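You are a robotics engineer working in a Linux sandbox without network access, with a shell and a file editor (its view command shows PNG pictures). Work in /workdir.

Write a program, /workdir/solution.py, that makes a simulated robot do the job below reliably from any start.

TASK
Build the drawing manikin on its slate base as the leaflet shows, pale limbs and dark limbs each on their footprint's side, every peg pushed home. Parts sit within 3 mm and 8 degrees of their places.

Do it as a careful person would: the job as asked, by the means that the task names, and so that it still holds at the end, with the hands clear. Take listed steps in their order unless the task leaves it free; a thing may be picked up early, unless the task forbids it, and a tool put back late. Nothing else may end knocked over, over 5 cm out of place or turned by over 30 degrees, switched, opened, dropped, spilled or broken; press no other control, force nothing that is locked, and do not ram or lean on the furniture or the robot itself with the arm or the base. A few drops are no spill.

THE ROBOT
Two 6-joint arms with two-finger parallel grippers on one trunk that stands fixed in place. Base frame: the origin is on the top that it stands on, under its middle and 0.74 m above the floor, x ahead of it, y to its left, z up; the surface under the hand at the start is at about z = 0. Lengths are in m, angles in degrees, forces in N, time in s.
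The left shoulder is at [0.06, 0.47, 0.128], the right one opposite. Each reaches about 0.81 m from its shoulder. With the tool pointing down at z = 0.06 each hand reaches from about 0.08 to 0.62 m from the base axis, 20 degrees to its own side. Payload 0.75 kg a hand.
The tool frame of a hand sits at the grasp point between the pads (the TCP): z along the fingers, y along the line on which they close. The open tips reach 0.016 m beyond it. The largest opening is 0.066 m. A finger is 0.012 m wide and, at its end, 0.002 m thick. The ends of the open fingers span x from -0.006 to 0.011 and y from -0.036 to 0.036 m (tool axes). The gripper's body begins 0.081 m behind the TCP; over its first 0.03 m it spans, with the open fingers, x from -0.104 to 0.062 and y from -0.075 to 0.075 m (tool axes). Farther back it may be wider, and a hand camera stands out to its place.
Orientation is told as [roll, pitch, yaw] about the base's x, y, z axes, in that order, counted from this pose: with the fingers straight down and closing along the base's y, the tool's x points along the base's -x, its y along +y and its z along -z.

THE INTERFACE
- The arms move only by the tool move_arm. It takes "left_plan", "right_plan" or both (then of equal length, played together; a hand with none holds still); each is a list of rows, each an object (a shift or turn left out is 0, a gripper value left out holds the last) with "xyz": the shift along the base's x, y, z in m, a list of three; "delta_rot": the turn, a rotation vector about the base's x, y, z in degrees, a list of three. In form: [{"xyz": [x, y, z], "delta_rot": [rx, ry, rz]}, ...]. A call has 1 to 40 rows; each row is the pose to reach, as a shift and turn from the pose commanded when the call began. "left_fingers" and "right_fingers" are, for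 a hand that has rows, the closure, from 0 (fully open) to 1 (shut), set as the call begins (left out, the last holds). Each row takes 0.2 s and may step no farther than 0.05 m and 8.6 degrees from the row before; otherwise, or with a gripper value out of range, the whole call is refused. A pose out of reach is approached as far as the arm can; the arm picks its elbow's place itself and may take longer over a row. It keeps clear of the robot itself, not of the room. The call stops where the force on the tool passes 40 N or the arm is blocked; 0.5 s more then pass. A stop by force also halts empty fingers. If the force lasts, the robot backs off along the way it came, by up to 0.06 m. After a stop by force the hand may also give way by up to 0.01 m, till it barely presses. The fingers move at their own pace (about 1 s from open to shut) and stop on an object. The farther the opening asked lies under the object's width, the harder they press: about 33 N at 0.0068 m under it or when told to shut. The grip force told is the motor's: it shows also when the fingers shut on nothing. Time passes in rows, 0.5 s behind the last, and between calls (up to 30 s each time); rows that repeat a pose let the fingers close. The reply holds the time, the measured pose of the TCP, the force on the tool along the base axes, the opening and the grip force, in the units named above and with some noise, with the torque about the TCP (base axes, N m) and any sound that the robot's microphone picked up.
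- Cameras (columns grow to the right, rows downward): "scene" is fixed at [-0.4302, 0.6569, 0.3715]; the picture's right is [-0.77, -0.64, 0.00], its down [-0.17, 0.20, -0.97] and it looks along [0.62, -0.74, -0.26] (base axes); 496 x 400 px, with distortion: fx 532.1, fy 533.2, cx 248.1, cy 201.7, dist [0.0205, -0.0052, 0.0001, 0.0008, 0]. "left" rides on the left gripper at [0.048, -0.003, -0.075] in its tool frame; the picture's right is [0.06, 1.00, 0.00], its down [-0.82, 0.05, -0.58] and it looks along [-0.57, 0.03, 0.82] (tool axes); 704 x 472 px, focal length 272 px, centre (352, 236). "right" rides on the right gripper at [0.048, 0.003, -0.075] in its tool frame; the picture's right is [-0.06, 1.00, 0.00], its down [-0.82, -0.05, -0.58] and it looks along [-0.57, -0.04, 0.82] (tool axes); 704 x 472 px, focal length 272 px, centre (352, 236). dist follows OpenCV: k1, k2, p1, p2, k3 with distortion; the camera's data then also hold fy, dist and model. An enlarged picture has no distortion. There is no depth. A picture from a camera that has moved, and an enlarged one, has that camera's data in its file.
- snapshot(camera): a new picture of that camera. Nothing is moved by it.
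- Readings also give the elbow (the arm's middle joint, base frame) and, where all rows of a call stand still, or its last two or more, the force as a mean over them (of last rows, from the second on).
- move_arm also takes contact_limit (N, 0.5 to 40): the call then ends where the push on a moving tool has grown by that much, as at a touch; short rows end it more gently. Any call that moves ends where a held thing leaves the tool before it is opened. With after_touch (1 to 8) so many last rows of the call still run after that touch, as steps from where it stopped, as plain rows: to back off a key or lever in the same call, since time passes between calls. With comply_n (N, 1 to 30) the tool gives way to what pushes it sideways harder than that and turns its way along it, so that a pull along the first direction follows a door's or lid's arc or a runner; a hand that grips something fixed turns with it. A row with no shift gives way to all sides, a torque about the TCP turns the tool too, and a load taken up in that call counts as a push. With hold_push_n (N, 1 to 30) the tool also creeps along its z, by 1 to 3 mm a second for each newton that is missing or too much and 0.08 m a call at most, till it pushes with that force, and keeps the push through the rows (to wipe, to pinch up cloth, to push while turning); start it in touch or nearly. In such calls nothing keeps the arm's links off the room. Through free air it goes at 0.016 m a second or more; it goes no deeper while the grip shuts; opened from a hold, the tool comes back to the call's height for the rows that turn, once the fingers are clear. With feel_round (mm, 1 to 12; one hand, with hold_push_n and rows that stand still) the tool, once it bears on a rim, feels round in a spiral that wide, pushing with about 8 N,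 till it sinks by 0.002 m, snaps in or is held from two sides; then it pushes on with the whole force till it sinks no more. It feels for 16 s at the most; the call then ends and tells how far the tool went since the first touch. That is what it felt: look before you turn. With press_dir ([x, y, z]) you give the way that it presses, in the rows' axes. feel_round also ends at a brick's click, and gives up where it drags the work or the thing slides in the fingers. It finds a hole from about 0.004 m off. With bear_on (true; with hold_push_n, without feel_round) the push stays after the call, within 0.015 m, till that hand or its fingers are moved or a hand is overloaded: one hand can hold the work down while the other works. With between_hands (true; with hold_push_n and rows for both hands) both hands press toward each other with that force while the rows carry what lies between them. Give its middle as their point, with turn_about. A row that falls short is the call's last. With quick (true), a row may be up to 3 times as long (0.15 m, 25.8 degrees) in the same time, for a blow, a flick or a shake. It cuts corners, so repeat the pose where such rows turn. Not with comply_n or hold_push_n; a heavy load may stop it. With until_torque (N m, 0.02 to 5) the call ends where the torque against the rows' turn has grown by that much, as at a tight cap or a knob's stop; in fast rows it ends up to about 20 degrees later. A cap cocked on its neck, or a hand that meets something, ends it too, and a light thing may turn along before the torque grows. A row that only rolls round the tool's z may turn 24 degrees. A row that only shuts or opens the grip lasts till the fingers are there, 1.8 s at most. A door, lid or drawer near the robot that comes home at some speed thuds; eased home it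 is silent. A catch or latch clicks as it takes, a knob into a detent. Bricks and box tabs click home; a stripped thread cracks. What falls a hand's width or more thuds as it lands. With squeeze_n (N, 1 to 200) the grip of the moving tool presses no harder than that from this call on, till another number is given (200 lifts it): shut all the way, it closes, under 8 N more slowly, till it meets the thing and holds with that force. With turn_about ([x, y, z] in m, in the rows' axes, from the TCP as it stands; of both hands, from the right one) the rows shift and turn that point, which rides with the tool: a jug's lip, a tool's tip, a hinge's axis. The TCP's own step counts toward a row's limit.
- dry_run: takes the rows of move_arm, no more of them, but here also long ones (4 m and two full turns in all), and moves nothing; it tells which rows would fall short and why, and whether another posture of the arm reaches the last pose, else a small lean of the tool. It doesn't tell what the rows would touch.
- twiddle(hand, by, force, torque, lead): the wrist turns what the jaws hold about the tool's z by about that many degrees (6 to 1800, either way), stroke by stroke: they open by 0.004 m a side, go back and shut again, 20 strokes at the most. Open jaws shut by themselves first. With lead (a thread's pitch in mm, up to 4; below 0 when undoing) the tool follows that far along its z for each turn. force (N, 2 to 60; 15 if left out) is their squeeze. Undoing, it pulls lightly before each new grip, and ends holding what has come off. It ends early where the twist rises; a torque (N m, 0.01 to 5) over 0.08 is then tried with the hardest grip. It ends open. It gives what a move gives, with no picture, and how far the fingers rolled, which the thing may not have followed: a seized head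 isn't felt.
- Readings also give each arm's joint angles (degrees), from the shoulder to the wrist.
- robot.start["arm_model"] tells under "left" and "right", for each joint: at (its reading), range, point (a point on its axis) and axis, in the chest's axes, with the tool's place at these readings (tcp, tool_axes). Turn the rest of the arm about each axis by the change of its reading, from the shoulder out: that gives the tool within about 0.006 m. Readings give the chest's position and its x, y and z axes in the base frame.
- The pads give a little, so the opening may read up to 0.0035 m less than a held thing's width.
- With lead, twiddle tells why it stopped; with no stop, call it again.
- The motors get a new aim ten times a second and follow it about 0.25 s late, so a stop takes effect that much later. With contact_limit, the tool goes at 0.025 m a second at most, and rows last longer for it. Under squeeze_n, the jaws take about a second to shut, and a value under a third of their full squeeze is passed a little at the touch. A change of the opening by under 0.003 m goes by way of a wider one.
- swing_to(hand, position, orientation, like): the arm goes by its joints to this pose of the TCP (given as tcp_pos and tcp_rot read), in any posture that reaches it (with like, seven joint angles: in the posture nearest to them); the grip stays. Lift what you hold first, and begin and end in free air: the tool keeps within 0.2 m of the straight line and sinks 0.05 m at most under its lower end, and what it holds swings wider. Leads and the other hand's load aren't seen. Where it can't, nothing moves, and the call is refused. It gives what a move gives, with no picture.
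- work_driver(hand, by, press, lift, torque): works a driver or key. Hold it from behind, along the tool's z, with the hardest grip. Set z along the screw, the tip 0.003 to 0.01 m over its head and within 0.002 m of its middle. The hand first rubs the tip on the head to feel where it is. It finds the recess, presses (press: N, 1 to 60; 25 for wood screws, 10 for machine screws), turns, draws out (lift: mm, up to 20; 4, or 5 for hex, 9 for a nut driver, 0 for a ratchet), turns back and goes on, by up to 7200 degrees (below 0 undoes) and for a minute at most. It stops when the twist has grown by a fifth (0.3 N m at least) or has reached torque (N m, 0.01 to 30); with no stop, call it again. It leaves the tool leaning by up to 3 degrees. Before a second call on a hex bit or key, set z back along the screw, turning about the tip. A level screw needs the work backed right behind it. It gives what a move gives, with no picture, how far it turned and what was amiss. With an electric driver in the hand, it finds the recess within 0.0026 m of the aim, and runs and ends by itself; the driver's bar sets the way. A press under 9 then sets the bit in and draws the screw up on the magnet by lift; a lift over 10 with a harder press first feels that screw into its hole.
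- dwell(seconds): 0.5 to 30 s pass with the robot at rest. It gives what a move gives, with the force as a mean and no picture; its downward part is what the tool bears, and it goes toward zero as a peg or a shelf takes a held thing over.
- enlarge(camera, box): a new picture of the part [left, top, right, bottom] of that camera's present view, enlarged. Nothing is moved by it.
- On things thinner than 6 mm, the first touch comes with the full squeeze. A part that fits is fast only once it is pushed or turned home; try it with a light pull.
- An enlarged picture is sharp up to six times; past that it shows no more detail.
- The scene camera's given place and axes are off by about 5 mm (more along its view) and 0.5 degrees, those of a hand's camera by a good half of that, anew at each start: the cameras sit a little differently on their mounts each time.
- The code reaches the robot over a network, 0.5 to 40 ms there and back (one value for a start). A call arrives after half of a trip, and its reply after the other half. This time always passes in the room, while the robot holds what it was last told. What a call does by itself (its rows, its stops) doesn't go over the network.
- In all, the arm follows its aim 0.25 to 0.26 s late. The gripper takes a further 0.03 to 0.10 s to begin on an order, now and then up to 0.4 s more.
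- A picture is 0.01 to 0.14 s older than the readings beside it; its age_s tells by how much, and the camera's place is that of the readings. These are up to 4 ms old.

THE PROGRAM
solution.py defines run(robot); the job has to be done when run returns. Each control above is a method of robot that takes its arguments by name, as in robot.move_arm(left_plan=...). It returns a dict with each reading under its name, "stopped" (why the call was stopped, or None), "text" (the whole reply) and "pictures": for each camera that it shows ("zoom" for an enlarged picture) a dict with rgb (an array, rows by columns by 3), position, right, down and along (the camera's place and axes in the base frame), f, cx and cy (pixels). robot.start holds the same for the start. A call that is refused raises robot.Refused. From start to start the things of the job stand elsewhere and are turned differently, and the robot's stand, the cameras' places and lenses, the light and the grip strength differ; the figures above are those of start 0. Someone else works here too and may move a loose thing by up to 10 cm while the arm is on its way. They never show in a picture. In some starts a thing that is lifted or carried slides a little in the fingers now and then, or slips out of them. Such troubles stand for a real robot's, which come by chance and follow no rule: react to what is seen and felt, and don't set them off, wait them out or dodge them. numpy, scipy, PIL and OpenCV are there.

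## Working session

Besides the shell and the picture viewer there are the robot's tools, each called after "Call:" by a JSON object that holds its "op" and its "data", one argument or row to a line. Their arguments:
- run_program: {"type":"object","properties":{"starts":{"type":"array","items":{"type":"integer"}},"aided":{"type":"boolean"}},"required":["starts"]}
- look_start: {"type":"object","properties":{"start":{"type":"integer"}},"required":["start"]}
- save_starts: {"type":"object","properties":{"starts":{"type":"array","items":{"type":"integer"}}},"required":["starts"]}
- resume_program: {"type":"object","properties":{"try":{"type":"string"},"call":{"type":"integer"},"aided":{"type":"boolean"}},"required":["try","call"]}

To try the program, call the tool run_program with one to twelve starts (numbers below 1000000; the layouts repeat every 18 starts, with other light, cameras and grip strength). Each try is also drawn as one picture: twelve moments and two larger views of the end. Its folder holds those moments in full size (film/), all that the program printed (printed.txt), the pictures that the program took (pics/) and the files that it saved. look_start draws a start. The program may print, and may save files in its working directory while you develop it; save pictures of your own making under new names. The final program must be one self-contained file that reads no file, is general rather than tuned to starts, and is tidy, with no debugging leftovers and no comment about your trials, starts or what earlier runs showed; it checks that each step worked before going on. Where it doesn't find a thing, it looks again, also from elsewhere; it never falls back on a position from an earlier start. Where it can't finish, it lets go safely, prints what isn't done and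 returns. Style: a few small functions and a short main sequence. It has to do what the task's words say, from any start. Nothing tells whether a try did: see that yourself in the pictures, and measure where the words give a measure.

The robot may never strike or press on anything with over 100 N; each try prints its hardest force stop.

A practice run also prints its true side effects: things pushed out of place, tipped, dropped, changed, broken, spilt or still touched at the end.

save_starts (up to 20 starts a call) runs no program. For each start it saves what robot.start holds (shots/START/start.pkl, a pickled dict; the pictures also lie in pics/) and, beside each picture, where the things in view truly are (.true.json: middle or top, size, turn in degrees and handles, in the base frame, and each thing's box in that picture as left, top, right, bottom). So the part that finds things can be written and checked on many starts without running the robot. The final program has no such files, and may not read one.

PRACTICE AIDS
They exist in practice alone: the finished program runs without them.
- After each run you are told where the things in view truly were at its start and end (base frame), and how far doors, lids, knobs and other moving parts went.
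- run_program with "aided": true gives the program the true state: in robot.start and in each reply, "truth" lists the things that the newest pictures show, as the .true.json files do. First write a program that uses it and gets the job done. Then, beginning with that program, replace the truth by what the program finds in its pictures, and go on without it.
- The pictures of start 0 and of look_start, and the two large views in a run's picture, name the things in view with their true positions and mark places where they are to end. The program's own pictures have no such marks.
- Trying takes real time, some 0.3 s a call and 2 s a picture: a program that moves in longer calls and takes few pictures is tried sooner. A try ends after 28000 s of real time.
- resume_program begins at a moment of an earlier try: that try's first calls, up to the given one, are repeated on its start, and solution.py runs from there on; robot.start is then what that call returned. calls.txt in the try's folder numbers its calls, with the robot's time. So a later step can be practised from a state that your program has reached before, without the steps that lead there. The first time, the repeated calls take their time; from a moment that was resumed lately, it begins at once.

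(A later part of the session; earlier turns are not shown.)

```bash
cd /workdir && wc -l src/*.py && cat mk.sh && cat src/80_job.py
```

```text
  133 src/10_geometry.py
   91 src/20_shapes.py
   87 src/25_kit.py
  232 src/30_vision.py
  194 src/35_finding.py
  159 src/40_arm.py
   98 src/50_calibration.py
  252 src/60_planning.py
  183 src/70_bench.py
  407 src/80_job.py
 1836 total
#!/bin/bash
# ./mk.sh [extra files]: development build with logging hook
cd /workdir; cat src/*.py "$@" dev/hook.py > solution.py; python3 -c "import solution"
# ---------------------------------------------------------------- taking and putting down

def look_at_part(bench, arm, part, doubt, earlier=()):
    """Takes a close look at a loose part and notes its pose; gives the view."""
    view, others = arm.look(apply(part.pose, part.cloud), 28), bench.things(but=part)
    tipping = 0.2 if lean_of(part.pose) < 8 * DEG else 2
    spread = (doubt, doubt, 2.5, tipping, tipping, doubt)
    frame, share = fit_thing([view], part.pieces, part.pose, spread, 60, others)
    dbg('locate',change(part.pose,frame)*U6,share,agreement([view],part,frame,others),chk(arm,part,frame))
    if share * agreement([view], part, frame, others) < 0.3:
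        part.pose = None
        raise Trouble(f"the {part.name} is not where it was")
    if earlier and part.apart(frame, part.pose) < 3 * MM:
        frame = fit_thing([*earlier, view], part.pieces, frame, spread, 20, others)[0]
    part.pose = frame
    return view


def within_reach(grip, lies, spare=2):
    """Whether the robot's own body lets the hand get at a part in this pose, with some mm to spare."""
    if abs(grip.arm.width - grip.opening) > 2 * MM and not grip.arm.holds:
        grip.arm.grip(grip.opening)
    at, off, over = grip.taking(lies)
    around = box((-spare, spare), (-spare, spare), (-spare,))
    return grip.arm.reaches([over, off] + [shift(*aside) @ at for aside in around])


def take(bench, grip):
    """Picks a part up and lifts it clear of the others."""
    arm, part = grip.arm, grip.part
    dbg('grip',arm.side,180-lean_of(grip.held)/DEG,joints_for(arm.side,grip.taking()[0])/DEG,joints_for(arm.side,grip.placing(bench.figure.seat(part))[0])/DEG)
    bench.travel(arm, grip.taking()[2], opening=OPEN)
    view = look_at_part(bench, arm, part, 5)
    bench.grip, arm.adrift = grip, True
    part.taken_at.append(grip.taking()[0])
    arm.grip(grip.opening)
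    arm.go(grip.taking()[1], step=12 * MM)
    look_at_part(bench, arm, part, 2, [view])
    arm.go(grip.taking()[0], step=5 * MM)
    arm.settle()
    lies, part.pose = part.pose, None
    dbg('grasp err',change(arm.goal,arm.pose)*U6)
    arm.grip(0, grip.squeeze)
    dbg('width',arm.width*1000,grip.width*1000)
    if not (arm.holds and -5 * MM < arm.width - grip.width < 2 * MM):
        arm.grip(grip.opening)
        raise Trouble(f"the fingers did not close on the {part.name} as they should")
    grip.closed_on(lies)
    at, off, over = grip.taking(arm.pose @ grip.held)
    arm.play(straight(at, off, 4 * MM) + straight(off, over, 15 * MM))


def rests_for(bench, grip, frame):
    """Poses on the mats in which a part, now in this pose, can be put down with a grip."""
    arm, part = grip.arm, grip.part
    rest = resting(grip, frame)
    rest = shift(*-apply(rest, part.middle)[:2]) @ rest
    laden, obstacles = hand_solid(grip.opening, grip.load()), bench.obstacles(but=part)
    spots, options = bench.free_spots(arm, part), []
    for yaw in np.arange(0, 360, 15) * DEG:
        rests = [shift(*spot, MAT_TOP) @ turn(z=yaw) @ rest for spot in spots]
        costs = [pass_cost(arm.side, grip.taking(lies), laden, obstacles, 22 * MM) for lies in rests]
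        options += [(costs[i], rests[i]) for i in np.argsort(costs)[:2]]
    return (rest for rest in cheapest_first(options) if within_reach(grip, rest))


def put_down(bench, grip, rest):
    """Sets the held part down gently, and takes the hand away."""
    arm = grip.arm
    at, off, over = grip.taking(rest)
    dbg('put',arm.side,lean_of(rest)/DEG,joints_for(arm.side,at)/DEG,rest[:3,3]*1000)
    bench.travel(arm, over, grip.load())
    arm.go(off, step=12 * MM)
    descend(grip, rest, -2 * MM, 1)
    arm.relax()
    arm.grip(grip.opening, grip.squeeze)
    arm.go(off, over, step=10 * MM)
    bench.grip, grip.part.pose, arm.adrift = None, rest, True


def fitting_grip(bench, part, lies):
    """The best grip that takes a part from this pose to its peg, or None."""
    if lean_of(lies) > 8 * DEG:
        return None
    grips = grips_for(bench.arms_for(lies)[0], part, lies, bench.figure.seat(part),
                      bench.obstacles(but=part))
    spares = (4,) if len(part.taken_at) > 1 else (4, 1)
    return next((grip for spare in spares for grip in grips if within_reach(grip, lies, spare)), None)


def leads_on(bench, part, rest):
    """Whether a part that is put down like this can next be fitted, or at least be stood up."""
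    if part.stands(rest):
        return fitting_grip(bench, part, levelled(rest, MAT_TOP)) is not None
    if lean_of(rest) < lean_of(part.pose) - 30 * DEG:
        return True
    grips = righting_grips(bench.arms_for(rest)[0], part, rest, bench.obstacles(but=part))
    return any(part.stands(resting(grip, rest)) for grip in grips[:1])


def stand_up(bench, part):
    """Moves a part that has fallen, or stands awkwardly, to a better pose on a free spot of a mat."""
    for arm in bench.arms_for(part.pose):
        grips = righting_grips(arm, part, part.pose, bench.obstacles(but=part))
        for grip in islice((grip for grip in grips[:60] if within_reach(grip, part.pose)), 0, 12, 4):
            for rest in rests_for(bench, grip, part.pose):
                if leads_on(bench, part, rest):
                    take(bench, grip)
                    put_down(bench, grip, rest)
                    bench.examine(part, rest)
                    return
    part.pose = None
    raise Trouble(f"no grip reaches the {part.name}")


def fetch(bench, part):
    """Finds a part and takes it up so that it can be fitted; gives the grip."""
    for _ in range(5):
        if part.pose is None:
            bench.search(part)
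        grip = fitting_grip(bench, part, part.pose)
        if grip is not None:
            take(bench, grip)
            return grip
        stand_up(bench, part)
    raise Trouble(f"the {part.name} does not stay standing")


# ---------------------------------------------------------------- setting a part on its peg

def view_of_seat(bench, grip):
    """A close view of the held part and its peg."""
    arm, part = grip.arm, grip.part
    lower = apply(arm.pose @ grip.held, part.cloud[part.cloud[:, 2] < 45 * MM])
    view = arm.look(np.vstack([lower, apply(bench.figure.seat(part), loft([-35, 0], 18))]))
    view.riders.append((part.pieces, inverse(arm.mount) @ grip.held))
    return view


def see_held(grip, view, known):
    """The pose of the held part, also if it has slid down or swung between the fingers."""
    pieces, frame, pinch = grip.part.pieces, grip.arm.pose @ grip.held, grip.arm.pose @ grip.pinch
    best = fit_thing([view], pieces, frame, (0.6, 0.4, 0.6, 1.2, 1.5, 1.2), 24, known, pinch)
    for spread, reach, pivot, gain in (((0.7, 0.7, 8, 1.5, 1.5, 1.5), 160, shift(*pinch[:3, 3]), 0.05),
                                       ((5, 1, 5, 4, 15, 5), 160, pinch, 0.15)):
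        if best[1] < 0.75:
            moved = fit_thing([view], pieces, frame, spread, reach, known, pivot)
            moved = fit_thing([view], pieces, moved[0], spread, reach // 3, known, pivot)
            best = moved if moved[1] > best[1] + gain else best
    dbg('held',change(np.eye(4),inverse(pinch)@best[0]@inverse(frame)@pinch)*U6,best[1])
    if best[1] < 0.5:
        raise Trouble(f"the {grip.part.name} does not show in the hand")
    return best[0]


def look_at_seat(bench, grip, earlier=()):
    """Notes how the figure stands and how the part sits in the hand; gives the view."""
    arm, part, view = grip.arm, grip.part, view_of_seat(bench, grip)
    figure = bench.figure.fitted([*earlier, view], part)
    dbg('figure',change(bench.figure.seat(part),figure.seat(part))*U6,figure.shows([*earlier, view], part.carrier),plays(figure))
    view.riders.pop()
    grip.held = inverse(arm.pose) @ see_held(grip, view, figure.things())
    view.riders.append((part.pieces, inverse(arm.mount) @ grip.held))
    if figure.shows([*earlier, view], part.carrier) < 0.45:
        raise Trouble(f"the peg for the {part.name} is not where it was")
    bench.figure = figure
    return view


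def descend(grip, seat, floor, most, steer=True):
    """Lowers the part to a height over its seat, pushing with so many N at most; true if it got there."""
    arm, push, waited = grip.arm, 0.0, 0
    arm.snapped = False
    height = change(seat, arm.pose @ grip.held)[2]
    while height > floor and waited < 3 and not arm.snapped:
        moves = jacobian(arm.side, arm.joints + arm.offset, grip.held)
        drop = np.clip(abs(height - grip.part.peg_length) / 2, 1.5 * MM, 3.5 * MM)
        arm.play([shift(z=max(height - drop, floor - MM)) @ seat @ inverse(grip.held)],
                 lead=arm.urge - push * moves[2] / STIFFNESS)
        miss = change(seat, arm.pose @ grip.held)
        dbg('down',miss*U6,push,arm.reply[arm.side+'_contact_force'],trunk())
        if height - miss[2] < 0.5 * MM:
            push, waited = min(push + 0.5 + most / 10, most), waited + (push >= most)
        elif height - miss[2] > drop + MM:
            push /= 2
        height = miss[2]
        if steer:
            arm.urge = arm.urge - 0.4 * np.linalg.solve(moves, miss * (1, 1, 0, 1, 1, 1))
    if arm.snapped:
        grip.part.mounted = grip.part.snapped = True
    return height <= floor or arm.snapped


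def peg_is_in(bench, grip):
    """An arm of the figure gives way under a part that has missed its peg: the trunk tips."""
    arm, part, seat = grip.arm, grip.part, bench.figure.seat(grip.part)
    if part.kind not in OUTBOARD_KINDS:
        return True
    view = view_of_seat(bench, grip)
    now = bench.figure.fitted([view], part, doubt=0.5, tipping=1.5)
    sunk, height = -change(seat, now.seat(part))[2], change(seat, arm.pose @ grip.held)[2]
    dbg('sunk',sunk*1000,height*1000,now.shows([view], part.carrier),trunk())
    return now.shows([view], part.carrier) > 0.45 and sunk < (part.peg_length - height) / 2


def push_home(bench, grip):
    """Pushes a part that is on its peg all the way down; an arm of the figure is drawn straight."""
    part, seat = grip.part, bench.figure.seat(grip.part)
    if part.kind not in PLAY:
        if not part.snapped:
            descend(grip, seat @ grip.seating, -4 * MM, 14, steer=False)
    else:
        place = bench.figure.base @ part.place
        x, y, z = apply(inverse(place), seat[:3, 3])
        seat = place @ shift(x, y - np.clip(y, -2 * MM, 2 * MM), z)
        floor = 0.6 * MM if part.kind in OUTBOARD_KINDS else -0.7 * MM
        descend(grip, seat @ grip.seating, floor, 1.5, steer=part.kind != "pelvis")
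    grip.arm.relax()


def lift_off(grip):
    """Draws the held part straight up, by the length of its peg and some more."""
    arm = grip.arm
    arm.play(straight(arm.pose, shift(z=grip.part.peg_length + 8 * MM) @ arm.pose, 3 * MM))


def mount(bench, grip):
    """Carries a part to the figure, lowers it till the peg is in its socket and pushes it home."""
    arm, part = grip.arm, grip.part
    bench.figure = Figure(bench.parts, levelled(bench.figure.base, 0))
    bench.travel(arm, grip.placing(bench.figure.seat(part))[2], grip.load())
    outward = np.sign(part.place[0, 3] or -SIDES[arm.side]) * bench.figure.base[:3, 0]
    # An outboard peg swings outward under a touch, so a socket had better wait for it there.
    for aside in np.array([0, 0.9, -0.8, 0, 1.6, -1.4]) + 0.7 * (part.kind in OUTBOARD_KINDS):
        view = look_at_seat(bench, grip)
        arm.go(grip.placing(bench.figure.seat(part))[1], step=10 * MM)
        look_at_seat(bench, grip, [view])
        seat = shift(*outward * aside * MM) @ bench.figure.seat(part)
        arrived = descend(grip, seat @ grip.seating, part.peg_length - 3.7 * MM,
                          2 if part.kind in PLAY else 4)
        if arrived and peg_is_in(bench, grip):
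            push_home(bench, grip)
            part.mounted = peg_is_in(bench, grip)
            if part.mounted:
                return
        dbg('MISSED',final(arm,part))
        lift_off(grip)
        arm.go(grip.placing(seat)[2], step=10 * MM)
    raise Trouble(f"the {part.name} does not find its peg")


def let_go(bench, grip):
    """Opens the fingers and backs away into free air."""
    arm = grip.arm
    arm.grip(grip.opening)
    back = shift(z=10 * MM) @ arm.pose @ shift(z=-60 * MM)
    arm.go(back, shift(z=max(20 * MM, OVER_PARTS + 20 * MM - back[2, 3])) @ back, step=12 * MM)
    bench.grip = None


# ---------------------------------------------------------------- checking and mending

def look_at_figure(bench, part):
    """Looks aslant at the base and at a part's place, and notes how the figure stands."""
    base = levelled(bench.figure.base, 0)
    place = base @ part.place
    for arm in bench.arms_for(base @ shift(20 * part.place[0, 3])):
        along = np.degrees(yaw_of(base) - bearing(arm.side, place[:3, 3]))
        swerves = (along + 90) % 180 - 90 + np.array([-40, 40])
        if bench.face(arm, (base + place)[:3, 3] / 2, 0.26 + 0.42 * place[2, 3], swerves, 30):
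            bench.figure = bench.figure.refound(arm.look())
            top = apply(bench.figure.seat(part), np.vstack([part.cloud, loft([-35], 18)]))
            views = [arm.look(np.vstack([top, apply(bench.figure.base, BASE_PIECES[0][0])]), 8),
                     arm.look(top, 8)]
            bench.figure = bench.figure.fitted(views, part, 3, 1)
            return views
    raise Trouble("neither hand gets a view of the figure")


def sits_well(bench, part, leeway):
    """Whether a part is seen in its place; what a new grip can mend is held to closer limits."""
    views = look_at_figure(bench, part)
    off = inverse(bench.figure.base @ part.place) @ bench.figure.pose(part)
    dbg('check',change(shift(*part.middle),off@shift(*part.middle))*U6,bench.figure.shows(views,None),bench.figure.shows(views,part),final(None,part),plays(bench.figure))
    if bench.figure.shows(views, part) < 0.35:
        for other in bench.parts:
            if other.rests_on(part):
                other.mounted = other.snapped = other.home = False
        raise Trouble(f"the {part.name} has come off")
    angle = lean_of(off) if part.round else np.linalg.norm(change(np.eye(4), off)[3:])
    aside, gap = apply(off, part.middle) - part.middle, bench.figure.play[part][2]
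    mendable = max(abs(aside[1]) / (2.1 * MM), angle / (7 * DEG), gap / (1.6 * MM))
    return np.linalg.norm(aside) < 3 * MM and mendable < leeway


def reseat(bench, part):
    """Takes hold of a mounted part again, turns it to its place and pushes it home."""
    hold, options = HOLDS[part.kind][0], []
    for arm in bench.arms:
        options += [(cost, Grip(arm, part, hold, way, tilt, hold[3], seating)) for cost, way, tilt, seating
                    in fitting_grips(arm, part, bench.figure.pose(part), bench.obstacles(but=part))]
    if not options:
        raise Trouble(f"no grip reaches the mounted {part.name}")
    grip = cheapest_first(options)[0]
    arm, back = grip.arm, shift(z=-55 * MM)
    bench.travel(arm, grip.placing(bench.figure.pose(part))[0] @ back, opening=OPEN)
    view = arm.look(apply(bench.figure.pose(part), np.vstack([part.cloud, loft([-35], 18)])))
    seen = bench.figure.fitted([view], part, 3, 1)
    bench.figure.base = shift(*change(bench.figure.pose(part), seen.pose(part))[:3]) @ bench.figure.base
    at = grip.placing(bench.figure.pose(part))[0]
    bench.grip = grip
    arm.go(at @ back, at, step=8 * MM, opening=grip.opening)
    arm.settle(0.8 * MM)
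    arm.grip(0)
    grip.closed_on(bench.figure.pose(part) @ grip.seating)
    goal = grip.placing(bench.figure.base @ part.place)[0]
    arm.go(shift(z=max(arm.pose[2, 3] - goal[2, 3], 0)) @ goal)
    arm.settle(0.8 * MM)
    push_home(bench, grip)
    let_go(bench, grip)


def make_sure(bench, part):
    """Looks whether a mounted part is home, and seats it again till it is."""
    passed, part.home = part.home, False
    for tries, leeway in enumerate((0.95 if passed else 0.75, 0.8, 0.9, 1.0)):
        if tries:
            dbg('RESEAT')
            reseat(bench, part)
        pushed = passed or part.snapped or part.kind in PLAY or tries > 1
        if sits_well(bench, part, leeway) and pushed:
            part.home = True
            return
    raise Trouble(f"the {part.name} does not stay in its place")


def free_hand(bench):
    """Puts down or lets go of whatever the hand was at work with."""
    grip = bench.grip
    if grip is not None and grip.arm.holds and not grip.part.mounted:
        lift_off(grip)
        rest = next(rests_for(bench, grip, grip.arm.pose @ grip.held), None)
        if rest is None:
            raise Trouble(f"there is no room to put the {grip.part.name} down")
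        put_down(bench, grip, rest)
        bench.examine(grip.part, rest)
    elif grip is not None:
        let_go(bench, grip)


# ---------------------------------------------------------------- the job

def get_ready(bench):
    """Measures the arms and looks over the mats; after a trouble, looks how the figure stands."""
    if bench.figure is None:
        bench.figure = Figure(bench.parts, calibrate(bench.arms))
        bench.survey(bench.arms[::-1], NEAR_VIEWS)
        return
    if resumed(): return #dbg
    free_hand(bench)
    for part in bench.undone()[:1]:
        if part.carrier is None:
            look_at_figure(bench, part)
        else:
            make_sure(bench, part.carrier)


def build(bench):
    for part in bench.undone():
        dbg('=====',part.name,keep(bench))
        if not part.mounted:
            grip = fetch(bench, part)
            mount(bench, grip)
            let_go(bench, grip)
        make_sure(bench, part)
    for part in bench.parts[:-1]:
        if part.kind in ("head", "hand"):
            make_sure(bench, part)


def withdraw(bench):
    free_hand(bench)
    for arm in bench.arms:
        bench.park(arm)


def persist(robot, bench, *steps):
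    """Takes the steps in their order and begins anew after a trouble, a few times for each part."""
    troubles = []
    while troubles.count(len(bench.undone())) < 6:
        try:
            for step in steps:
                step(bench)
            return
        except (Trouble, robot.Refused) as trouble:
            print(trouble)
            dbg('TROUBLE',trouble)
            troubles.append(len(bench.undone()))


def run(robot):
    bench = Bench(robot)
    persist(robot, bench, get_ready, build)
    persist(robot, bench, withdraw)
    if bench.undone():
        print("Not in place:", ", ".join(part.name for part in bench.undone()))
    dbg('END',ending(robot,bench))
```

```bash
cd /workdir && cat src/40_arm.py
```

```text
# ---------------------------------------------------------------- an arm and its camera

OPEN = 66 * MM
FULL_SQUEEZE = 200
STIFFNESS = np.array([170.0, 170.0, 150.0, 80.0, 80.0, 40.0])  # of the joints, N m per radian
SLACK = np.array([0.1, 0.06, 0.06, 0.15, 0.15, 0.2]) * DEG  # smaller moves are not urged fully
WIDE_BOX = [132, 0, 572, 295]  # the part of a hand's picture that the fingers leave mostly free


def read_pose(reply, side):
    rotation = Rotation.from_euler("xyz", reply[side + "_tcp_rot"], degrees=True).as_matrix()
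    return pose(rotation, reply[side + "_tcp_pos"]) @ turn(y=np.pi)


def camera_pose(picture):
    axes = np.stack([picture["right"], picture["down"], picture["along"]], 1)
    return pose(Rotation.from_matrix(axes).as_matrix(), picture["position"])


def straight(start, end, step=25 * MM, angle=6 * DEG):
    """Poses along a straight line, without its start."""
    six = change(start, end)
    count = int(max(np.linalg.norm(six[:3]) / step, np.linalg.norm(six[3:]) / angle)) + 1
    return [changed(start, six * (i + 1) / count) for i in range(count)]


def trailing(q, way):
    """By how much joints at these angles stay behind their aim, by the way that they move."""
    out = wrist_radius(q)
    sag = np.array([0, 0.19 - 2.76 * out, -0.5, 0, -0.05, 0])
    friction = np.array([0.17, 1.79 * out, 0.41, 0.22, 0.22, 0.2])
    return (sag + way * friction) * DEG


def zoom_box(lens, points, margin):
    """A box of the picture's own shape that holds these points of the camera's frame."""
    pixels = np.clip(lens.pixels(np.maximum(points, [-9, -9, 10 * MM])), 0, lens.size)
    share = np.clip(((np.ptp(pixels, axis=0) + 2 * margin) / lens.size).max(), 1 / 6, 0.95)
    half = share * lens.size / 2
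    middle = np.clip((pixels.min(0) + pixels.max(0)) / 2, half, lens.size - half)
    return [int(round(edge)) for edge in (*(middle - half), *(middle + half))]


class Arm:
    """Moves in true poses: it allows for the offsets of its joints and for how they trail."""

    def __init__(self, robot, side):
        self.robot, self.side = robot, side
        self.offset = self.urge = np.zeros(6)
        self.snapped = False
        self.adrift = False  # stops and poses near the robot's body change the commanded pose
        self.white = None
        self.note(robot.start)
        self.command = self.goal = self.pose
        self.lens = View(robot.start["pictures"][side])
        self.told_mount = inverse(self.pose) @ camera_pose(robot.start["pictures"][side])
        self.mount = self.told_mount

    def note(self, reply):
        self.joints = joints_for(self.side, read_pose(reply, self.side))
        self.width = reply[self.side + "_width"]
        self.snapped |= "snap" in str(reply.get("heard"))
        self.holds = reply[self.side + "_grip_force"] > 1.5 and self.width > 2.5 * MM
        self.reply = reply #dbg

    @property
    def pose(self):
        return forward(self.side, self.joints + self.offset)

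    def aims(self, goals, lead=0):
        """The poses to command so that the hand passes through the goals."""
        behind, commands = self.joints, []
        for goal in goals:
            q = joints_for(self.side, goal) - self.offset
            behind = np.clip(behind, q - SLACK, q + SLACK)
            commands.append(forward(self.side, q + trailing(q, (q - behind) / SLACK) + lead))
        return commands

    def swing(self, goal):
        """Goes through free air; afterwards the commanded pose is known for certain."""
        command, = self.aims([goal])
        angles = Rotation.from_matrix((command @ turn(y=np.pi))[:3, :3]).as_euler("xyz", True)
        mirror = -SIDES[self.side]  # the left arm counts its waist and both rolls the other way
        posture = np.degrees(joints_for(self.side, command)) * (mirror, 1, 1, mirror, 1, mirror)
        posture = np.insert(posture, 2, 0)
        self.note(self.robot.swing_to(hand=self.side, position=command[:3, 3].tolist(),
                                      orientation=angles.tolist(), like=posture.tolist()))
        self.command, self.goal, self.adrift = command, goal, False

    def plan(self, commands):
        rows, turned = [], np.zeros(3)
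        for command in commands:
            step, short_way = np.split(change(self.command, command), 2)
            long_way = short_way * (1 - 2 * np.pi / max(np.linalg.norm(short_way), 1e-9))
            turned = min(short_way, long_way, key=lambda way: np.linalg.norm(way - turned))
            rows.append({"xyz": step.tolist(), "delta_rot": np.degrees(turned).tolist()})
        return {self.side + "_plan": rows}

    def reaches(self, goals):
        """Whether the arm can pass through these poses without meeting the robot itself."""
        postures = [joints_for(self.side, goal) - self.offset for goal in goals]
        way_there = np.linspace(self.joints, postures[0], 12)[1:-1]
        reply = self.robot.dry_run(**self.plan([forward(self.side, q + trailing(q, 0))
                                                for q in (*way_there, *postures)]))
        short = re.findall(r"row (\d+)", str(reply.get(f"{self.side} hand would fall short")))
        return all(int(row) <= len(way_there) for row in short)

    def send(self, commands, opening=None, **options):
        if opening is not None:
            options[self.side + "_fingers"] = float(np.clip(1 - opening / OPEN, 0, 1))
        commands = [row for start, end in zip([self.command] + commands, commands)
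                    for row in straight(start, end, 48 * MM, 8.3 * DEG)]
        for first in range(0, len(commands), 40):
            batch = commands[first:first + 40]
            reply = self.robot.move_arm(**self.plan(batch), **options)
            self.note(reply)
            self.command = batch[-1]
            if reply["stopped"] or "out of reach" in reply["text"]:
                self.command, self.goal, self.adrift = read_pose(reply, self.side), self.pose, True
                raise Trouble(reply["stopped"] or f"the {self.side} hand falls short")

    def play(self, goals, opening=None, lead=0):
        """Passes through these poses, one a row; the lead is added to the joints' aims."""
        self.send(self.aims(goals, lead), opening)
        self.goal = goals[-1]

    def go(self, *goals, step=20 * MM, opening=None):
        legs = zip((self.goal,) + goals, goals)
        path = [p for start, end in legs for p in straight(start, end, step)]
        self.play(path + path[-1:], opening)
        self.urge = np.zeros(6)

    def grip(self, opening, squeeze=FULL_SQUEEZE):
        self.send([self.command] * (6 if squeeze == FULL_SQUEEZE else 15), opening, squeeze_n=squeeze)

    def relax(self):
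        """Stops pressing on whatever the hand touches."""
        self.play([self.pose] * 2)

    def settle(self, tolerance=1.1 * MM):
        """Urges the joints on till the hand is at its goal."""
        for _ in range(6):
            if distance(self.goal, self.pose) < tolerance:
                return
            behind = joints_for(self.side, self.goal) - self.offset - self.joints
            self.urge = np.clip(self.urge + behind / 2, -0.7 * DEG, 0.7 * DEG)
            self.play([self.goal], lead=self.urge)
        if distance(self.goal, self.pose) > 3.5 * MM:
            raise Trouble(f"the {self.side} hand does not get to its place")

    def look(self, points=None, margin=20, box=WIDE_BOX):
        """A picture from the hand, enlarged round these points of the room if there are any."""
        if points is not None:
            box = zoom_box(self.lens, apply(inverse(self.pose @ self.mount), points), margin)
        picture = self.robot.enlarge(camera=self.side, box=box)["pictures"]["zoom"]
        fingers = (finger_pieces(self.width), inverse(self.mount))
        return View(picture, self.pose @ self.mount, [fingers], self.white)
```

```bash
cd /workdir && cat src/60_planning.py src/70_bench.py
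```

```text
# ---------------------------------------------------------------- keeping clear

def box(x, y, z):
    return MM * np.array([(a, b, c) for a in x for b in y for c in z], float)


def post(x, y, radius, height, lean=0.0):
    levels = np.arange(0, height + 1, 20)
    return loft(levels, radius, x=x + lean * levels, y=y, section=ROUND[::2])


GRIPPER_BODY = [box((-108, 64), (-76, 76), (-125, -81)), box((28, 70), (-24, 24), (-95, -64)),
                box((-45, 45), (-45, 45), (-240, -125))]
# The robot's own pole and shoulders, and the slope beyond which the leaflet may stand.
FIXTURES = np.vstack([post(0, 0, 52, 80), post(0, 0, 28, 500, -0.2),
                      post(60, 470, 98, 40), post(60, 470, 65, 160),
                      post(60, -470, 98, 40), post(60, -470, 65, 160),
                      [(0.325 + 0.55 * z, y, z) for z in np.arange(0, 0.25, 0.03)
                       for y in np.arange(-0.33, 0.3, 0.03)]])
BASE_RIM = np.vstack([box(range(-65, 66, 5), (-55, 55), (22,)),
                      box((-65, 65), range(-50, 51, 5), (22,))])
OVER_PARTS = 0.118  # things are carried above this height


def scatter(pieces):
    """Points on and in the pieces of a shape, to stand for it as an obstacle."""
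    random, points = np.random.default_rng(0), []
    for cloud, _ in pieces:
        count = int(np.ptp(cloud, axis=0).sum() / (2 * MM))
        ends = cloud[random.integers(len(cloud), size=(2, count))]
        points += [ends[0], ends[0] + random.random((count, 1)) * (ends[1] - ends[0])]
    return np.vstack(points)


class Solid:
    """Convex pieces that ride on the tool, each wrapped in a few planes."""

    NORMALS = np.array([n / np.linalg.norm(n) for n in box(*[(-1, 0, 1)] * 3) if n.any()])

    def __init__(self, clouds):
        self.corners = np.vstack(clouds)
        self.pieces = []
        for cloud in clouds:
            normals = self.NORMALS
            if len(cloud) < 8:
                normals = np.vstack([normals, ConvexHull(cloud).equations[:, :3]])
            self.pieces.append((normals.T, (cloud @ normals.T).max(0)))

    def clearance(self, tool, points, far=30 * MM):
        local = apply(inverse(tool), points)
        local = local[((local > self.corners.min(0) - far) & (local < self.corners.max(0) + far)).all(1)]
        return min((local @ normals - bounds).max(1).min(initial=far)
                   for normals, bounds in self.pieces)

    def lowest(self, tool):
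        return (self.corners @ tool[2, :3]).min() + tool[2, 3]


def hand_solid(opening, load=()):
    return Solid(GRIPPER_BODY + [cloud for cloud, _ in finger_pieces(opening)] + list(load))


def strain(q):
    """How awkward a posture is; infinite if it is beyond the arm."""
    room = np.minimum(q - JOINT_RANGE[0], JOINT_RANGE[1] - q) / DEG
    if room.min() < 0 or wrist_radius(q) < 0.06:
        return np.inf
    tight = np.append(1 - room / 20, 2 - wrist_radius(q) / 0.06)
    return 3 * (np.maximum(tight, 0) ** 2).sum() + (q[3] / (40 * DEG)) ** 2 + (q[5] / (120 * DEG)) ** 2


def joint_path(side, postures):
    """Poses of the tool, a row apart, as the joints pass evenly through some postures."""
    for a, b in zip(postures, postures[1:]):
        rates = np.array([jacobian(side, q) @ (b - a) for q in (a, (a + b) / 2, b)])
        count = int((np.linalg.norm(rates.reshape(3, 2, 3), axis=2) / (30 * MM, 7 * DEG)).max()) + 1
        yield from (forward(side, q) for q in np.linspace(a, b, count + 1)[1:])


def forearm_clear(side, q, obstacles):
    """Whether the forearm keeps away from what stands taller than the robot's shoulders."""
    local = apply(inverse(elbow(side, q)), obstacles[obstacles[:, 2] > 0.165])
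    local[:, 0] -= np.clip(local[:, 0], 0, FOREARM)
    return np.linalg.norm(local, axis=1).min() > 55 * MM


def route(side, start, goal, solid, obstacles):
    """A path through free air, as direct as can be found."""
    at_ends = min(solid.clearance(end, obstacles) for end in (start, goal)) - 2 * MM
    floor = min(OVER_PARTS, solid.lowest(start), solid.lowest(goal)) - 4 * MM
    a, b = joints_for(side, start), joints_for(side, goal)
    random = np.random.default_rng(0)
    for margin, spread in product((22 * MM, 10 * MM), np.linspace(0, 0.8, 600)):
        vias = np.linspace(a, b, 4)[1:3] + spread * random.normal(size=(2, 6)) * (1, 1, 1, 0, 0.5, 0)
        if all(strain(q) < np.inf for q in vias) and all(
                solid.lowest(tool) > floor and solid.clearance(tool, obstacles) > min(margin, at_ends)
                and forearm_clear(side, joints_for(side, tool), obstacles)
                for tool in joint_path(side, [a, *vias, b])):
            dbg('route',spread,min(margin, at_ends)*1000,floor*1000)
            return list(joint_path(side, [a, *vias, b]))
    raise Trouble(f"the {side} arm finds no free way")


def pass_cost(side, tools, solid, obstacles, roomy=18 * MM):
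    """How awkward and how tight it is to pass through some poses."""
    postures = [joints_for(side, tool) for tool in tools]
    cost = max(strain(q) for q in postures)
    if cost == np.inf or not all(forearm_clear(side, q, obstacles) for q in postures):
        return np.inf
    path = [tools[0]] + [p for a, b in zip(tools, tools[1:]) for p in straight(a, b)]
    clearance = min(solid.clearance(tool, obstacles, roomy) for tool in path)
    return np.inf if clearance < roomy - 15 * MM else cost + 6 * (1 - clearance / roomy) ** 2


def cheapest_first(options):
    """From pairs of a cost and an option, the options that can be had at all."""
    return [option for cost, option in sorted(options, key=lambda pair: pair[0]) if cost < np.inf]


# ---------------------------------------------------------------- choosing a grip

ACROSS_Y = [turn(z=angle) for angle in (0, np.pi)]
ACROSS_X = [turn(z=angle) for angle in (np.pi / 2, -np.pi / 2)]
BY_THE_EDGES = [turn(z=angle * DEG) @ way for angle in range(-8, 9, 4) for way in ACROSS_X]
ROUND_Z = [turn(z=angle * DEG) for angle in range(0, 360, 10)]
ROUND_X = [turn(x=angle * DEG) @ way for angle in range(0, 360, 5) for way in ACROSS_Y]
# Where each kind can be held: the point (x, z), its width there and how far the finger tips pass
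# the point, all in mm, and the ways in which they can close. Parts are fitted by their first hold.
HOLDS = {"foot": [(0, 20.5, 17, 4.5, ROUND_Z), (0, 32, 6, 3, ROUND_Z)],
         "shin": [(0, 43, 22, 10, ROUND_Z), (0, 26, 20, 4, ROUND_Z), (0, 67.5, 18.5, 4, ROUND_Z)],
         "thigh": [(0, 45, 27.5, 10, ROUND_Z), (0, 27, 26, 4, ROUND_Z), (0, 70.5, 22, 4, ROUND_Z)],
         "pelvis": [(0, 14, 35.5, 7, ACROSS_Y), (0, 41, 31, 6, ROUND_Z)],
         "chest": [(0, 36, 38, 8, ACROSS_Y), (0, 49, 56.5, 6, ACROSS_X), (0, 68, 6, 4, ROUND_Z)],
         "neck": [(0, 10, 18, 4, ROUND_Z), (0, 25, 6, 3, ROUND_Z)],
         "head": [(0, 28, 32, 8, ROUND_Z)],
         "upper arm": [(0, 9.5, 24, 4.5, ACROSS_Y), (25, 9, 18, 3, ROUND_X), (54, 23, 6, 3, ACROSS_X)],
         "forearm": [(0, 16, 17.5, 8, ROUND_Z), (0, 30, 15.5, 4, ROUND_Z), (0, 51, 15, 4, ROUND_Z)],
         "hand": [(0, 16, 13, 5, ACROSS_Y), (2.4, 20, 26.5, 3, BY_THE_EDGES)]}
LEAST_BITE = 2.5
FINGER_TIP = MM * np.array([3.5, 0, 16.3])


class Grip:
    """A way to hold a part: which arm, and how the part then sits in its tool's frame."""

    def __init__(self, arm, part, hold, way, tilt, bite, seating=np.eye(4)):
        x, z, width = MM * np.array(hold[:3])
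        self.arm, self.part, self.seating = arm, part, seating
        self.pinch = shift(*FINGER_TIP) @ shift(z=-bite * MM)
        self.held = self.pinch @ inverse(shift(x, 0, z) @ way @ turn(y=np.pi - tilt))
        self.width, self.opening = width, min(OPEN, width + (9 if bite < 4 else 16) * MM)
        # Held by its edges, a flat part twists out of a hard grip.
        self.squeeze = 4 if hold[4] is BY_THE_EDGES else FULL_SQUEEZE

    def load(self):
        return [apply(self.held, cloud) for cloud in self.part.coarse]

    def closed_on(self, frame):
        """Notes how a part that was in this pose sits between the shut fingers."""
        point = apply(inverse(self.held), self.pinch[:3, 3])
        held = inverse(self.arm.pose) @ frame
        self.held = shift(y=-apply(held, point)[1]) @ held

    def taking(self, lies=None):
        """The tool's poses at the loose part, just off its pin, and over all other parts."""
        lies = self.part.pose if lies is None else lies
        at = lies @ inverse(self.held)
        lean = np.clip(np.pi - lean_of(at) - 15 * DEG, 0, 40 * DEG)
        outward = -at[:2, 2] / max(np.linalg.norm(at[:2, 2]), 1e-6)
        rise = max(OVER_PARTS - 16 * MM - apply(lies, self.part.cloud)[:, 2].min(), 0.02)
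        off = shift(z=16 * MM) @ at
        return at, off, shift(*outward * np.tan(lean) * rise, rise) @ off

    def repeats(self, lies):
        """How often the part has been tried already with the hand standing much like this."""
        at = lies @ inverse(self.held)
        return sum((np.abs(change(tried, at)) < 12 * MM_DEG).all() for tried in self.part.taken_at)

    def placing(self, seat):
        """The tool's poses with the part home, just over its peg, and standing off."""
        at = seat @ self.seating @ inverse(self.held)
        over = shift(z=self.part.peg_length + 10 * MM) @ at
        return at, over, shift(z=15 * MM) @ over @ shift(0, 25 * MM * SIDES[self.arm.side], -25 * MM)


def fitting_grips(arm, part, seat, obstacles):
    """For each way and tilt in which a part can be held at its seat: the cost, both, and its turn."""
    hold = HOLDS[part.kind][0]
    beside_seat = obstacles[np.linalg.norm(obstacles - seat[:3, 3], axis=1) > 35 * MM]
    liked = (10 if part.kind == "foot" else 28) * DEG
    hand = hand_solid(Grip(arm, part, hold, np.eye(4), 0, hold[3]).opening)
    for way, tilt in product(hold[4][:1 if part.round else None], np.arange(0, 75, 5) * DEG):
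        grips = [Grip(arm, part, hold, way, tilt, hold[3], twist) for twist in part.alike()]
        costs = [pass_cost(arm.side, grip.placing(seat), hand, beside_seat) for grip in grips]
        if min(costs) < np.inf:
            cost = 2 * min(costs) + ((tilt - liked) / (15 * DEG)) ** 2
            yield cost, way, tilt, grips[np.argmin(costs)].seating


def grips_for(arm, part, lies, seat, obstacles):
    """The grips with which an arm can both take a standing part and fit it, the easiest first."""
    hold, options = HOLDS[part.kind][0], []
    for cost, way, tilt, seating in fitting_grips(arm, part, seat, obstacles):
        for bite in (hold[3], LEAST_BITE):
            grips = [Grip(arm, part, hold, twist @ way, tilt, bite, seating @ twist.T)
                     for twist in part.alike()]
            hand, laden = (hand_solid(grips[0].opening, load) for load in ((), grips[0].load()))
            for grip in grips if hand.lowest(grips[0].taking(lies)[0]) > lies[2, 3] + MM else ():
                about_face = not part.round and grip.seating[0, 0] < 0
                options.append((cost + pass_cost(arm.side, grip.taking(lies), laden, obstacles)
                                + 5 * about_face + 8 * (bite < hold[3]) + 5 * grip.repeats(lies), grip))
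    dbg('costs',np.sort([c for c,g in options])[:4])
    return cheapest_first(options)


def resting(grip, frame):
    """The held part at height zero: as upright as the hand allows, if that is of use, else as it lay."""
    hand, part = hand_solid(grip.opening), grip.part
    upward = Rotation.align_vectors([0, 0, 1], frame[:3, 2])[0].as_rotvec()
    for share in np.linspace(1, 0, 25):
        turned = turn(*share * upward) @ pose(frame[:3, :3])
        sole = apply(turned, part.cloud)[:, 2].min()
        lowest = hand.lowest(turned @ inverse(grip.held)) - MM
        if sole - lowest < 8 * MM * part.steady and (part.stands(turned) or part.kind == "upper arm"):
            break
    return shift(z=-min(sole, lowest)) @ turned


def righting_grips(arm, part, lies, obstacles):
    """The grips for a part that lies any way; those that stand it up best come first."""
    ground, options = apply(lies, part.cloud)[:, 2].min(), []
    own = apply(lies, np.vstack([part.cloud, scatter(part.pieces)]))
    holds = HOLDS[part.kind][:1 if part.stands(lies) else None]
    for hold, bite in ((hold, bite) for hold in holds for bite in {hold[3], 4, LEAST_BITE}):
        sample = Grip(arm, part, hold, np.eye(4), 0, bite)
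        hands = [hand_solid(sample.opening), hand_solid(sample.width + 3 * MM)]
        for way, tilt in product(hold[4], np.arange(-178, 180, 4) * DEG):
            slant = abs((lies @ way)[2, 1])
            if slant > (0.65 if hold[4] is ROUND_X else 0.25):
                continue
            grip = Grip(arm, part, hold, way, tilt, bite)
            at = lies @ inverse(grip.held)
            if hands[0].lowest(at) > ground and all(hand.clearance(at, own) > 0 for hand in hands):
                cost = pass_cost(arm.side, grip.taking(lies), hands[0], obstacles, 16 * MM)
                if cost < np.inf:
                    rest = resting(grip, lies)
                    cost += lean_of(rest) / (2 * DEG) + apply(rest, part.cloud)[:, 2].min() / MM
                    cost += 8 * (rest @ inverse(grip.held))[2, 2] + 10 * slant**2 + 10 / bite + 40 / hold[2]
                    options.append((cost + 5 * grip.repeats(lies), grip))
    return cheapest_first(options)


# ---------------------------------------------------------------- the figure so far

class Figure:
    """The base and the parts that are mounted on it, each with its play on its peg."""

    def __init__(self, parts, base, play=()):
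        self.parts, self.base, self.play = parts, base, dict(play)

    def mounted(self):
        return [part for part in self.parts if part.mounted]

    def seat(self, part):
        """The pose in which a part sits squarely on its carrier."""
        if part.carrier is None:
            return self.base @ part.place
        return self.pose(part.carrier) @ inverse(part.carrier.place) @ part.place

    def pose(self, part):
        return self.seat(part) @ nudge(self.play[part]) if part in self.play else self.seat(part)

    def things(self):
        return [(BASE_PIECES, self.base)] + [(part.pieces, self.pose(part)) for part in self.mounted()]

    def sights(self, views):
        things = self.things()
        return [(view, view.bodies(things)) for view in views]

    def shows(self, views, part):
        """How well the views bear out a mounted part, or the base if the part is None."""
        return support(self.sights(views), [([None] + self.mounted()).index(part)])

    def fitted(self, views, part, doubt=4.0, tipping=0.4):
        """The figure as the views show it, sought within some mm of doubt round a part's place."""
        spreads = {other: np.array(PLAY.get(other.kind, (0.2,) * 6)) for other in self.mounted()
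                   if other.kind in PLAY or other is part}
        for other, spread in spreads.items():
            spread[2] = 2.5 if other is part else spread[2]
            spread[4] = tipping if other.kind == "pelvis" else spread[4]
        spread = np.ravel(np.array([(doubt,) * 3 + (0.3, 0.3, 0.5), *spreads.values()]) * MM_DEG)

        def varied(values):
            first, *others = np.pad(values, (0, len(spread) - len(values))).reshape(-1, 6)
            base = self.base @ part.place @ nudge(first) @ inverse(part.place)
            return Figure(self.parts, base, zip(spreads, others))

        def scene(values):
            return varied(values).sights(views)

        rough = fit(scene, spread[:12], reach=60, blurs=(4,))
        return varied(fit(scene, spread, np.pad(rough, (0, len(spread) - len(rough)))))

    def refound(self, view):
        """The figure with its base where a wide view shows it, also if it was pushed aside."""
        pieces = [(apply(inverse(self.base) @ frame, cloud), tone)
                  for pieces, frame in self.things()[:5] for cloud, tone in pieces]
        steps = product(np.linspace(-0.1, 0.1, 7), np.linspace(-0.1, 0.1, 7), (0, -0.3, 0.3))
        for x, y, yaw in sorted(steps, key=lambda step: np.linalg.norm(step * np.array([1, 1, 0.2]))):
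            guess = shift(x, y) @ levelled(self.base, 0) @ turn(z=yaw)
            base = fit_thing([view], pieces, guess, (12, 12, 2, 0.3, 0.3, 6), 40)[0]
            if Figure(self.parts, base).shows([view], None) > 0.55:
                return Figure(self.parts, base)
        raise Trouble("the base is not in sight")


# ---------------------------------------------------------------- what is where

# Points of an arm's own side to look at (x, y), each with the tool's tilt in degrees.
NEAR_VIEWS = [(0.08, 0.3, -20), (0.15, 0.15, -5), (0.16, 0.25, -5), (0.19, 0.32, -18)]
FAR_VIEWS = [(0.03, 0.14, -5), (0.12, 0.03, 20), (0.28, 0.04, 15), (0.3, 0.18, 0), (0.4, 0.32, 0),
             (0.28, 0.42, -10), (0.45, 0.52, 0), (0.22, 0.6, -10)]
PINNED_KINDS = ("shin", "thigh", "neck", "head", "forearm", "hand")  # the mats have pins for them


class Bench:
    """The arms and what they have seen of the figure and the loose parts."""

    def __init__(self, robot):
        self.arms = [Arm(robot, side) for side in SIDES]
        self.parts = kit()
        self.figure = None
        self.grip = None  # of the hand that is at work

    def arms_for(self, frame):
        """Both arms, first the one on whose side of the base a frame lies."""
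        return sorted(self.arms, key=lambda arm: (self.figure.base - frame)[1, 3] * SIDES[arm.side])

    def undone(self):
        return [part for part in self.parts if not part.home]

    def things(self, but=None):
        loose = [(part.pieces, part.pose) for part in self.parts if part.pose is not None]
        return [thing for thing in self.figure.things() + loose
                if but is None or thing[0] is not but.pieces]

    def obstacles(self, but=None):
        pins = [apply(part.first_pose, loft([0, 8], 3, section=SQUARE)) for part in self.parts
                if part.kind in PINNED_KINDS and part.first_pose is not None
                and (part.pose is None or part.apart(part.pose, part.first_pose) > 12 * MM)]
        things = [apply(frame, scatter(pieces)) for pieces, frame in self.things(but)]
        return np.vstack([FIXTURES, apply(self.figure.base, BASE_RIM), *pins, *things])

    def move(self, arm, goal, load=(), opening=None):
        path = route(arm.side, arm.goal, goal, hand_solid(OPEN, load), self.obstacles())
        arm.play(path + [goal], opening)
        if arm.adrift:
            arm.swing(goal)

    def park(self, arm):
        if np.abs(change(arm.goal, rest_pose(arm.side))).max() > 0.01:
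            self.move(arm, rest_pose(arm.side))

    def travel(self, arm, goal, load=(), opening=None):
        """Takes a hand through free air to a pose, once the other hand is out of the way."""
        self.park(next(other for other in self.arms if other is not arm))
        self.move(arm, goal, load, opening)

    def face(self, arm, point, away, swerves, tilt):
        """Takes a hand to where it sees a point, about from one of the wanted sides (degrees)."""
        hand, obstacles, options = hand_solid(OPEN), self.obstacles(), []
        for swerve, aside, lean in product(swerves, range(-45, 46, 15), range(-20, 41, 10)):
            tool = vantage(arm.side, point, (swerve + aside) * DEG, (tilt + lean) * DEG, away)
            if hand.lowest(tool) > OVER_PARTS:
                cost = pass_cost(arm.side, [tool], hand, obstacles, 45 * MM)
                options.append((cost + (aside / 10) ** 2 + (lean / 10) ** 2, tool))
        for tool in cheapest_first(options)[:1]:
            self.travel(arm, tool, opening=OPEN)
            return True
        return False

    def survey(self, arms, places):
        """Looks over the arms' own sides of the table and notes the parts that stand there."""
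        views = {arm: [arm.look() for x, y, tilt in places
                       if self.face(arm, np.array([x, y * SIDES[arm.side], 0.02]), 0.3, [0], tilt)]
                 for arm in arms}
        for part in self.parts:
            if places is NEAR_VIEWS and part.pose is not None and self.arms_for(part.pose)[0] in arms:
                part.pose = None
        largest_first = sorted(self.parts, key=lambda part: -part.volume)
        for least, part in product((0.75, 0.6), largest_first):
            if part.pose is None and not part.mounted:
                frame, belief = surest(see_part(views[arm], part, self.things(), ON_A_MAT) for arm in arms)
                if belief > least:
                    dbg('seen',part.name,belief,chk(None,part,frame))
                    part.note(frame)
        return views

    def examine(self, part, frame):
        """Looks closely, from several sides, at what may be a part, and notes how it lies."""
        arm = self.arms_for(frame)[0]
        around = apply(frame, part.middle) + box(*[(-45, 45)] * 2, (0,))
        views = [arm.look(around) for swerve, tilt in ((-70, 20), (0, -15), (70, 20))
                 if self.face(arm, around.mean(0), 0.24, [swerve], tilt)]
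        frame, belief = see_fallen(views, part, self.things(but=part))
        if frame is not None: dbg('examined',part.name,belief,lean_of(frame)/DEG,chk(arm,part,frame))
        part.pose = None
        if belief > 0.6:
            part.note(frame)

    def search(self, part):
        """Looks for a part, standing or fallen, first on the mats and then all round."""
        side = self.figure.base @ part.place if part.first_pose is None else part.first_pose
        for places, arm in product((NEAR_VIEWS, FAR_VIEWS), self.arms_for(side)):
            views = self.survey([arm], places)[arm]
            frame, belief = see_fallen(views, part, self.things(but=part))
            if frame is not None: dbg('fallen',part.name,belief,lean_of(frame)/DEG,chk(arm,part,frame))
            if belief > 0.45:
                self.examine(part, frame)
            if part.pose is not None:
                return
        raise Trouble(f"the {part.name} is nowhere to be seen")

    def free_spots(self, arm, part):
        """Points of an arm's mat, between the places where the parts first stood, the freest first."""
        obstacles, spots = self.obstacles(but=part)[:, :2], []
        stood = [other.first_pose[:2, 3] for other in self.parts
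                 if other.first_pose is not None and self.arms_for(other.first_pose)[0] is arm]
        between = [(2 * a + b) / 3 for a, b in product(stood, stood)]
        for spot in sorted(between, key=lambda spot: -np.linalg.norm(obstacles - spot, axis=1).min()):
            if all(np.linalg.norm(spot - other) > 25 * MM for other in spots):
                spots.append(spot)
        return spots
```

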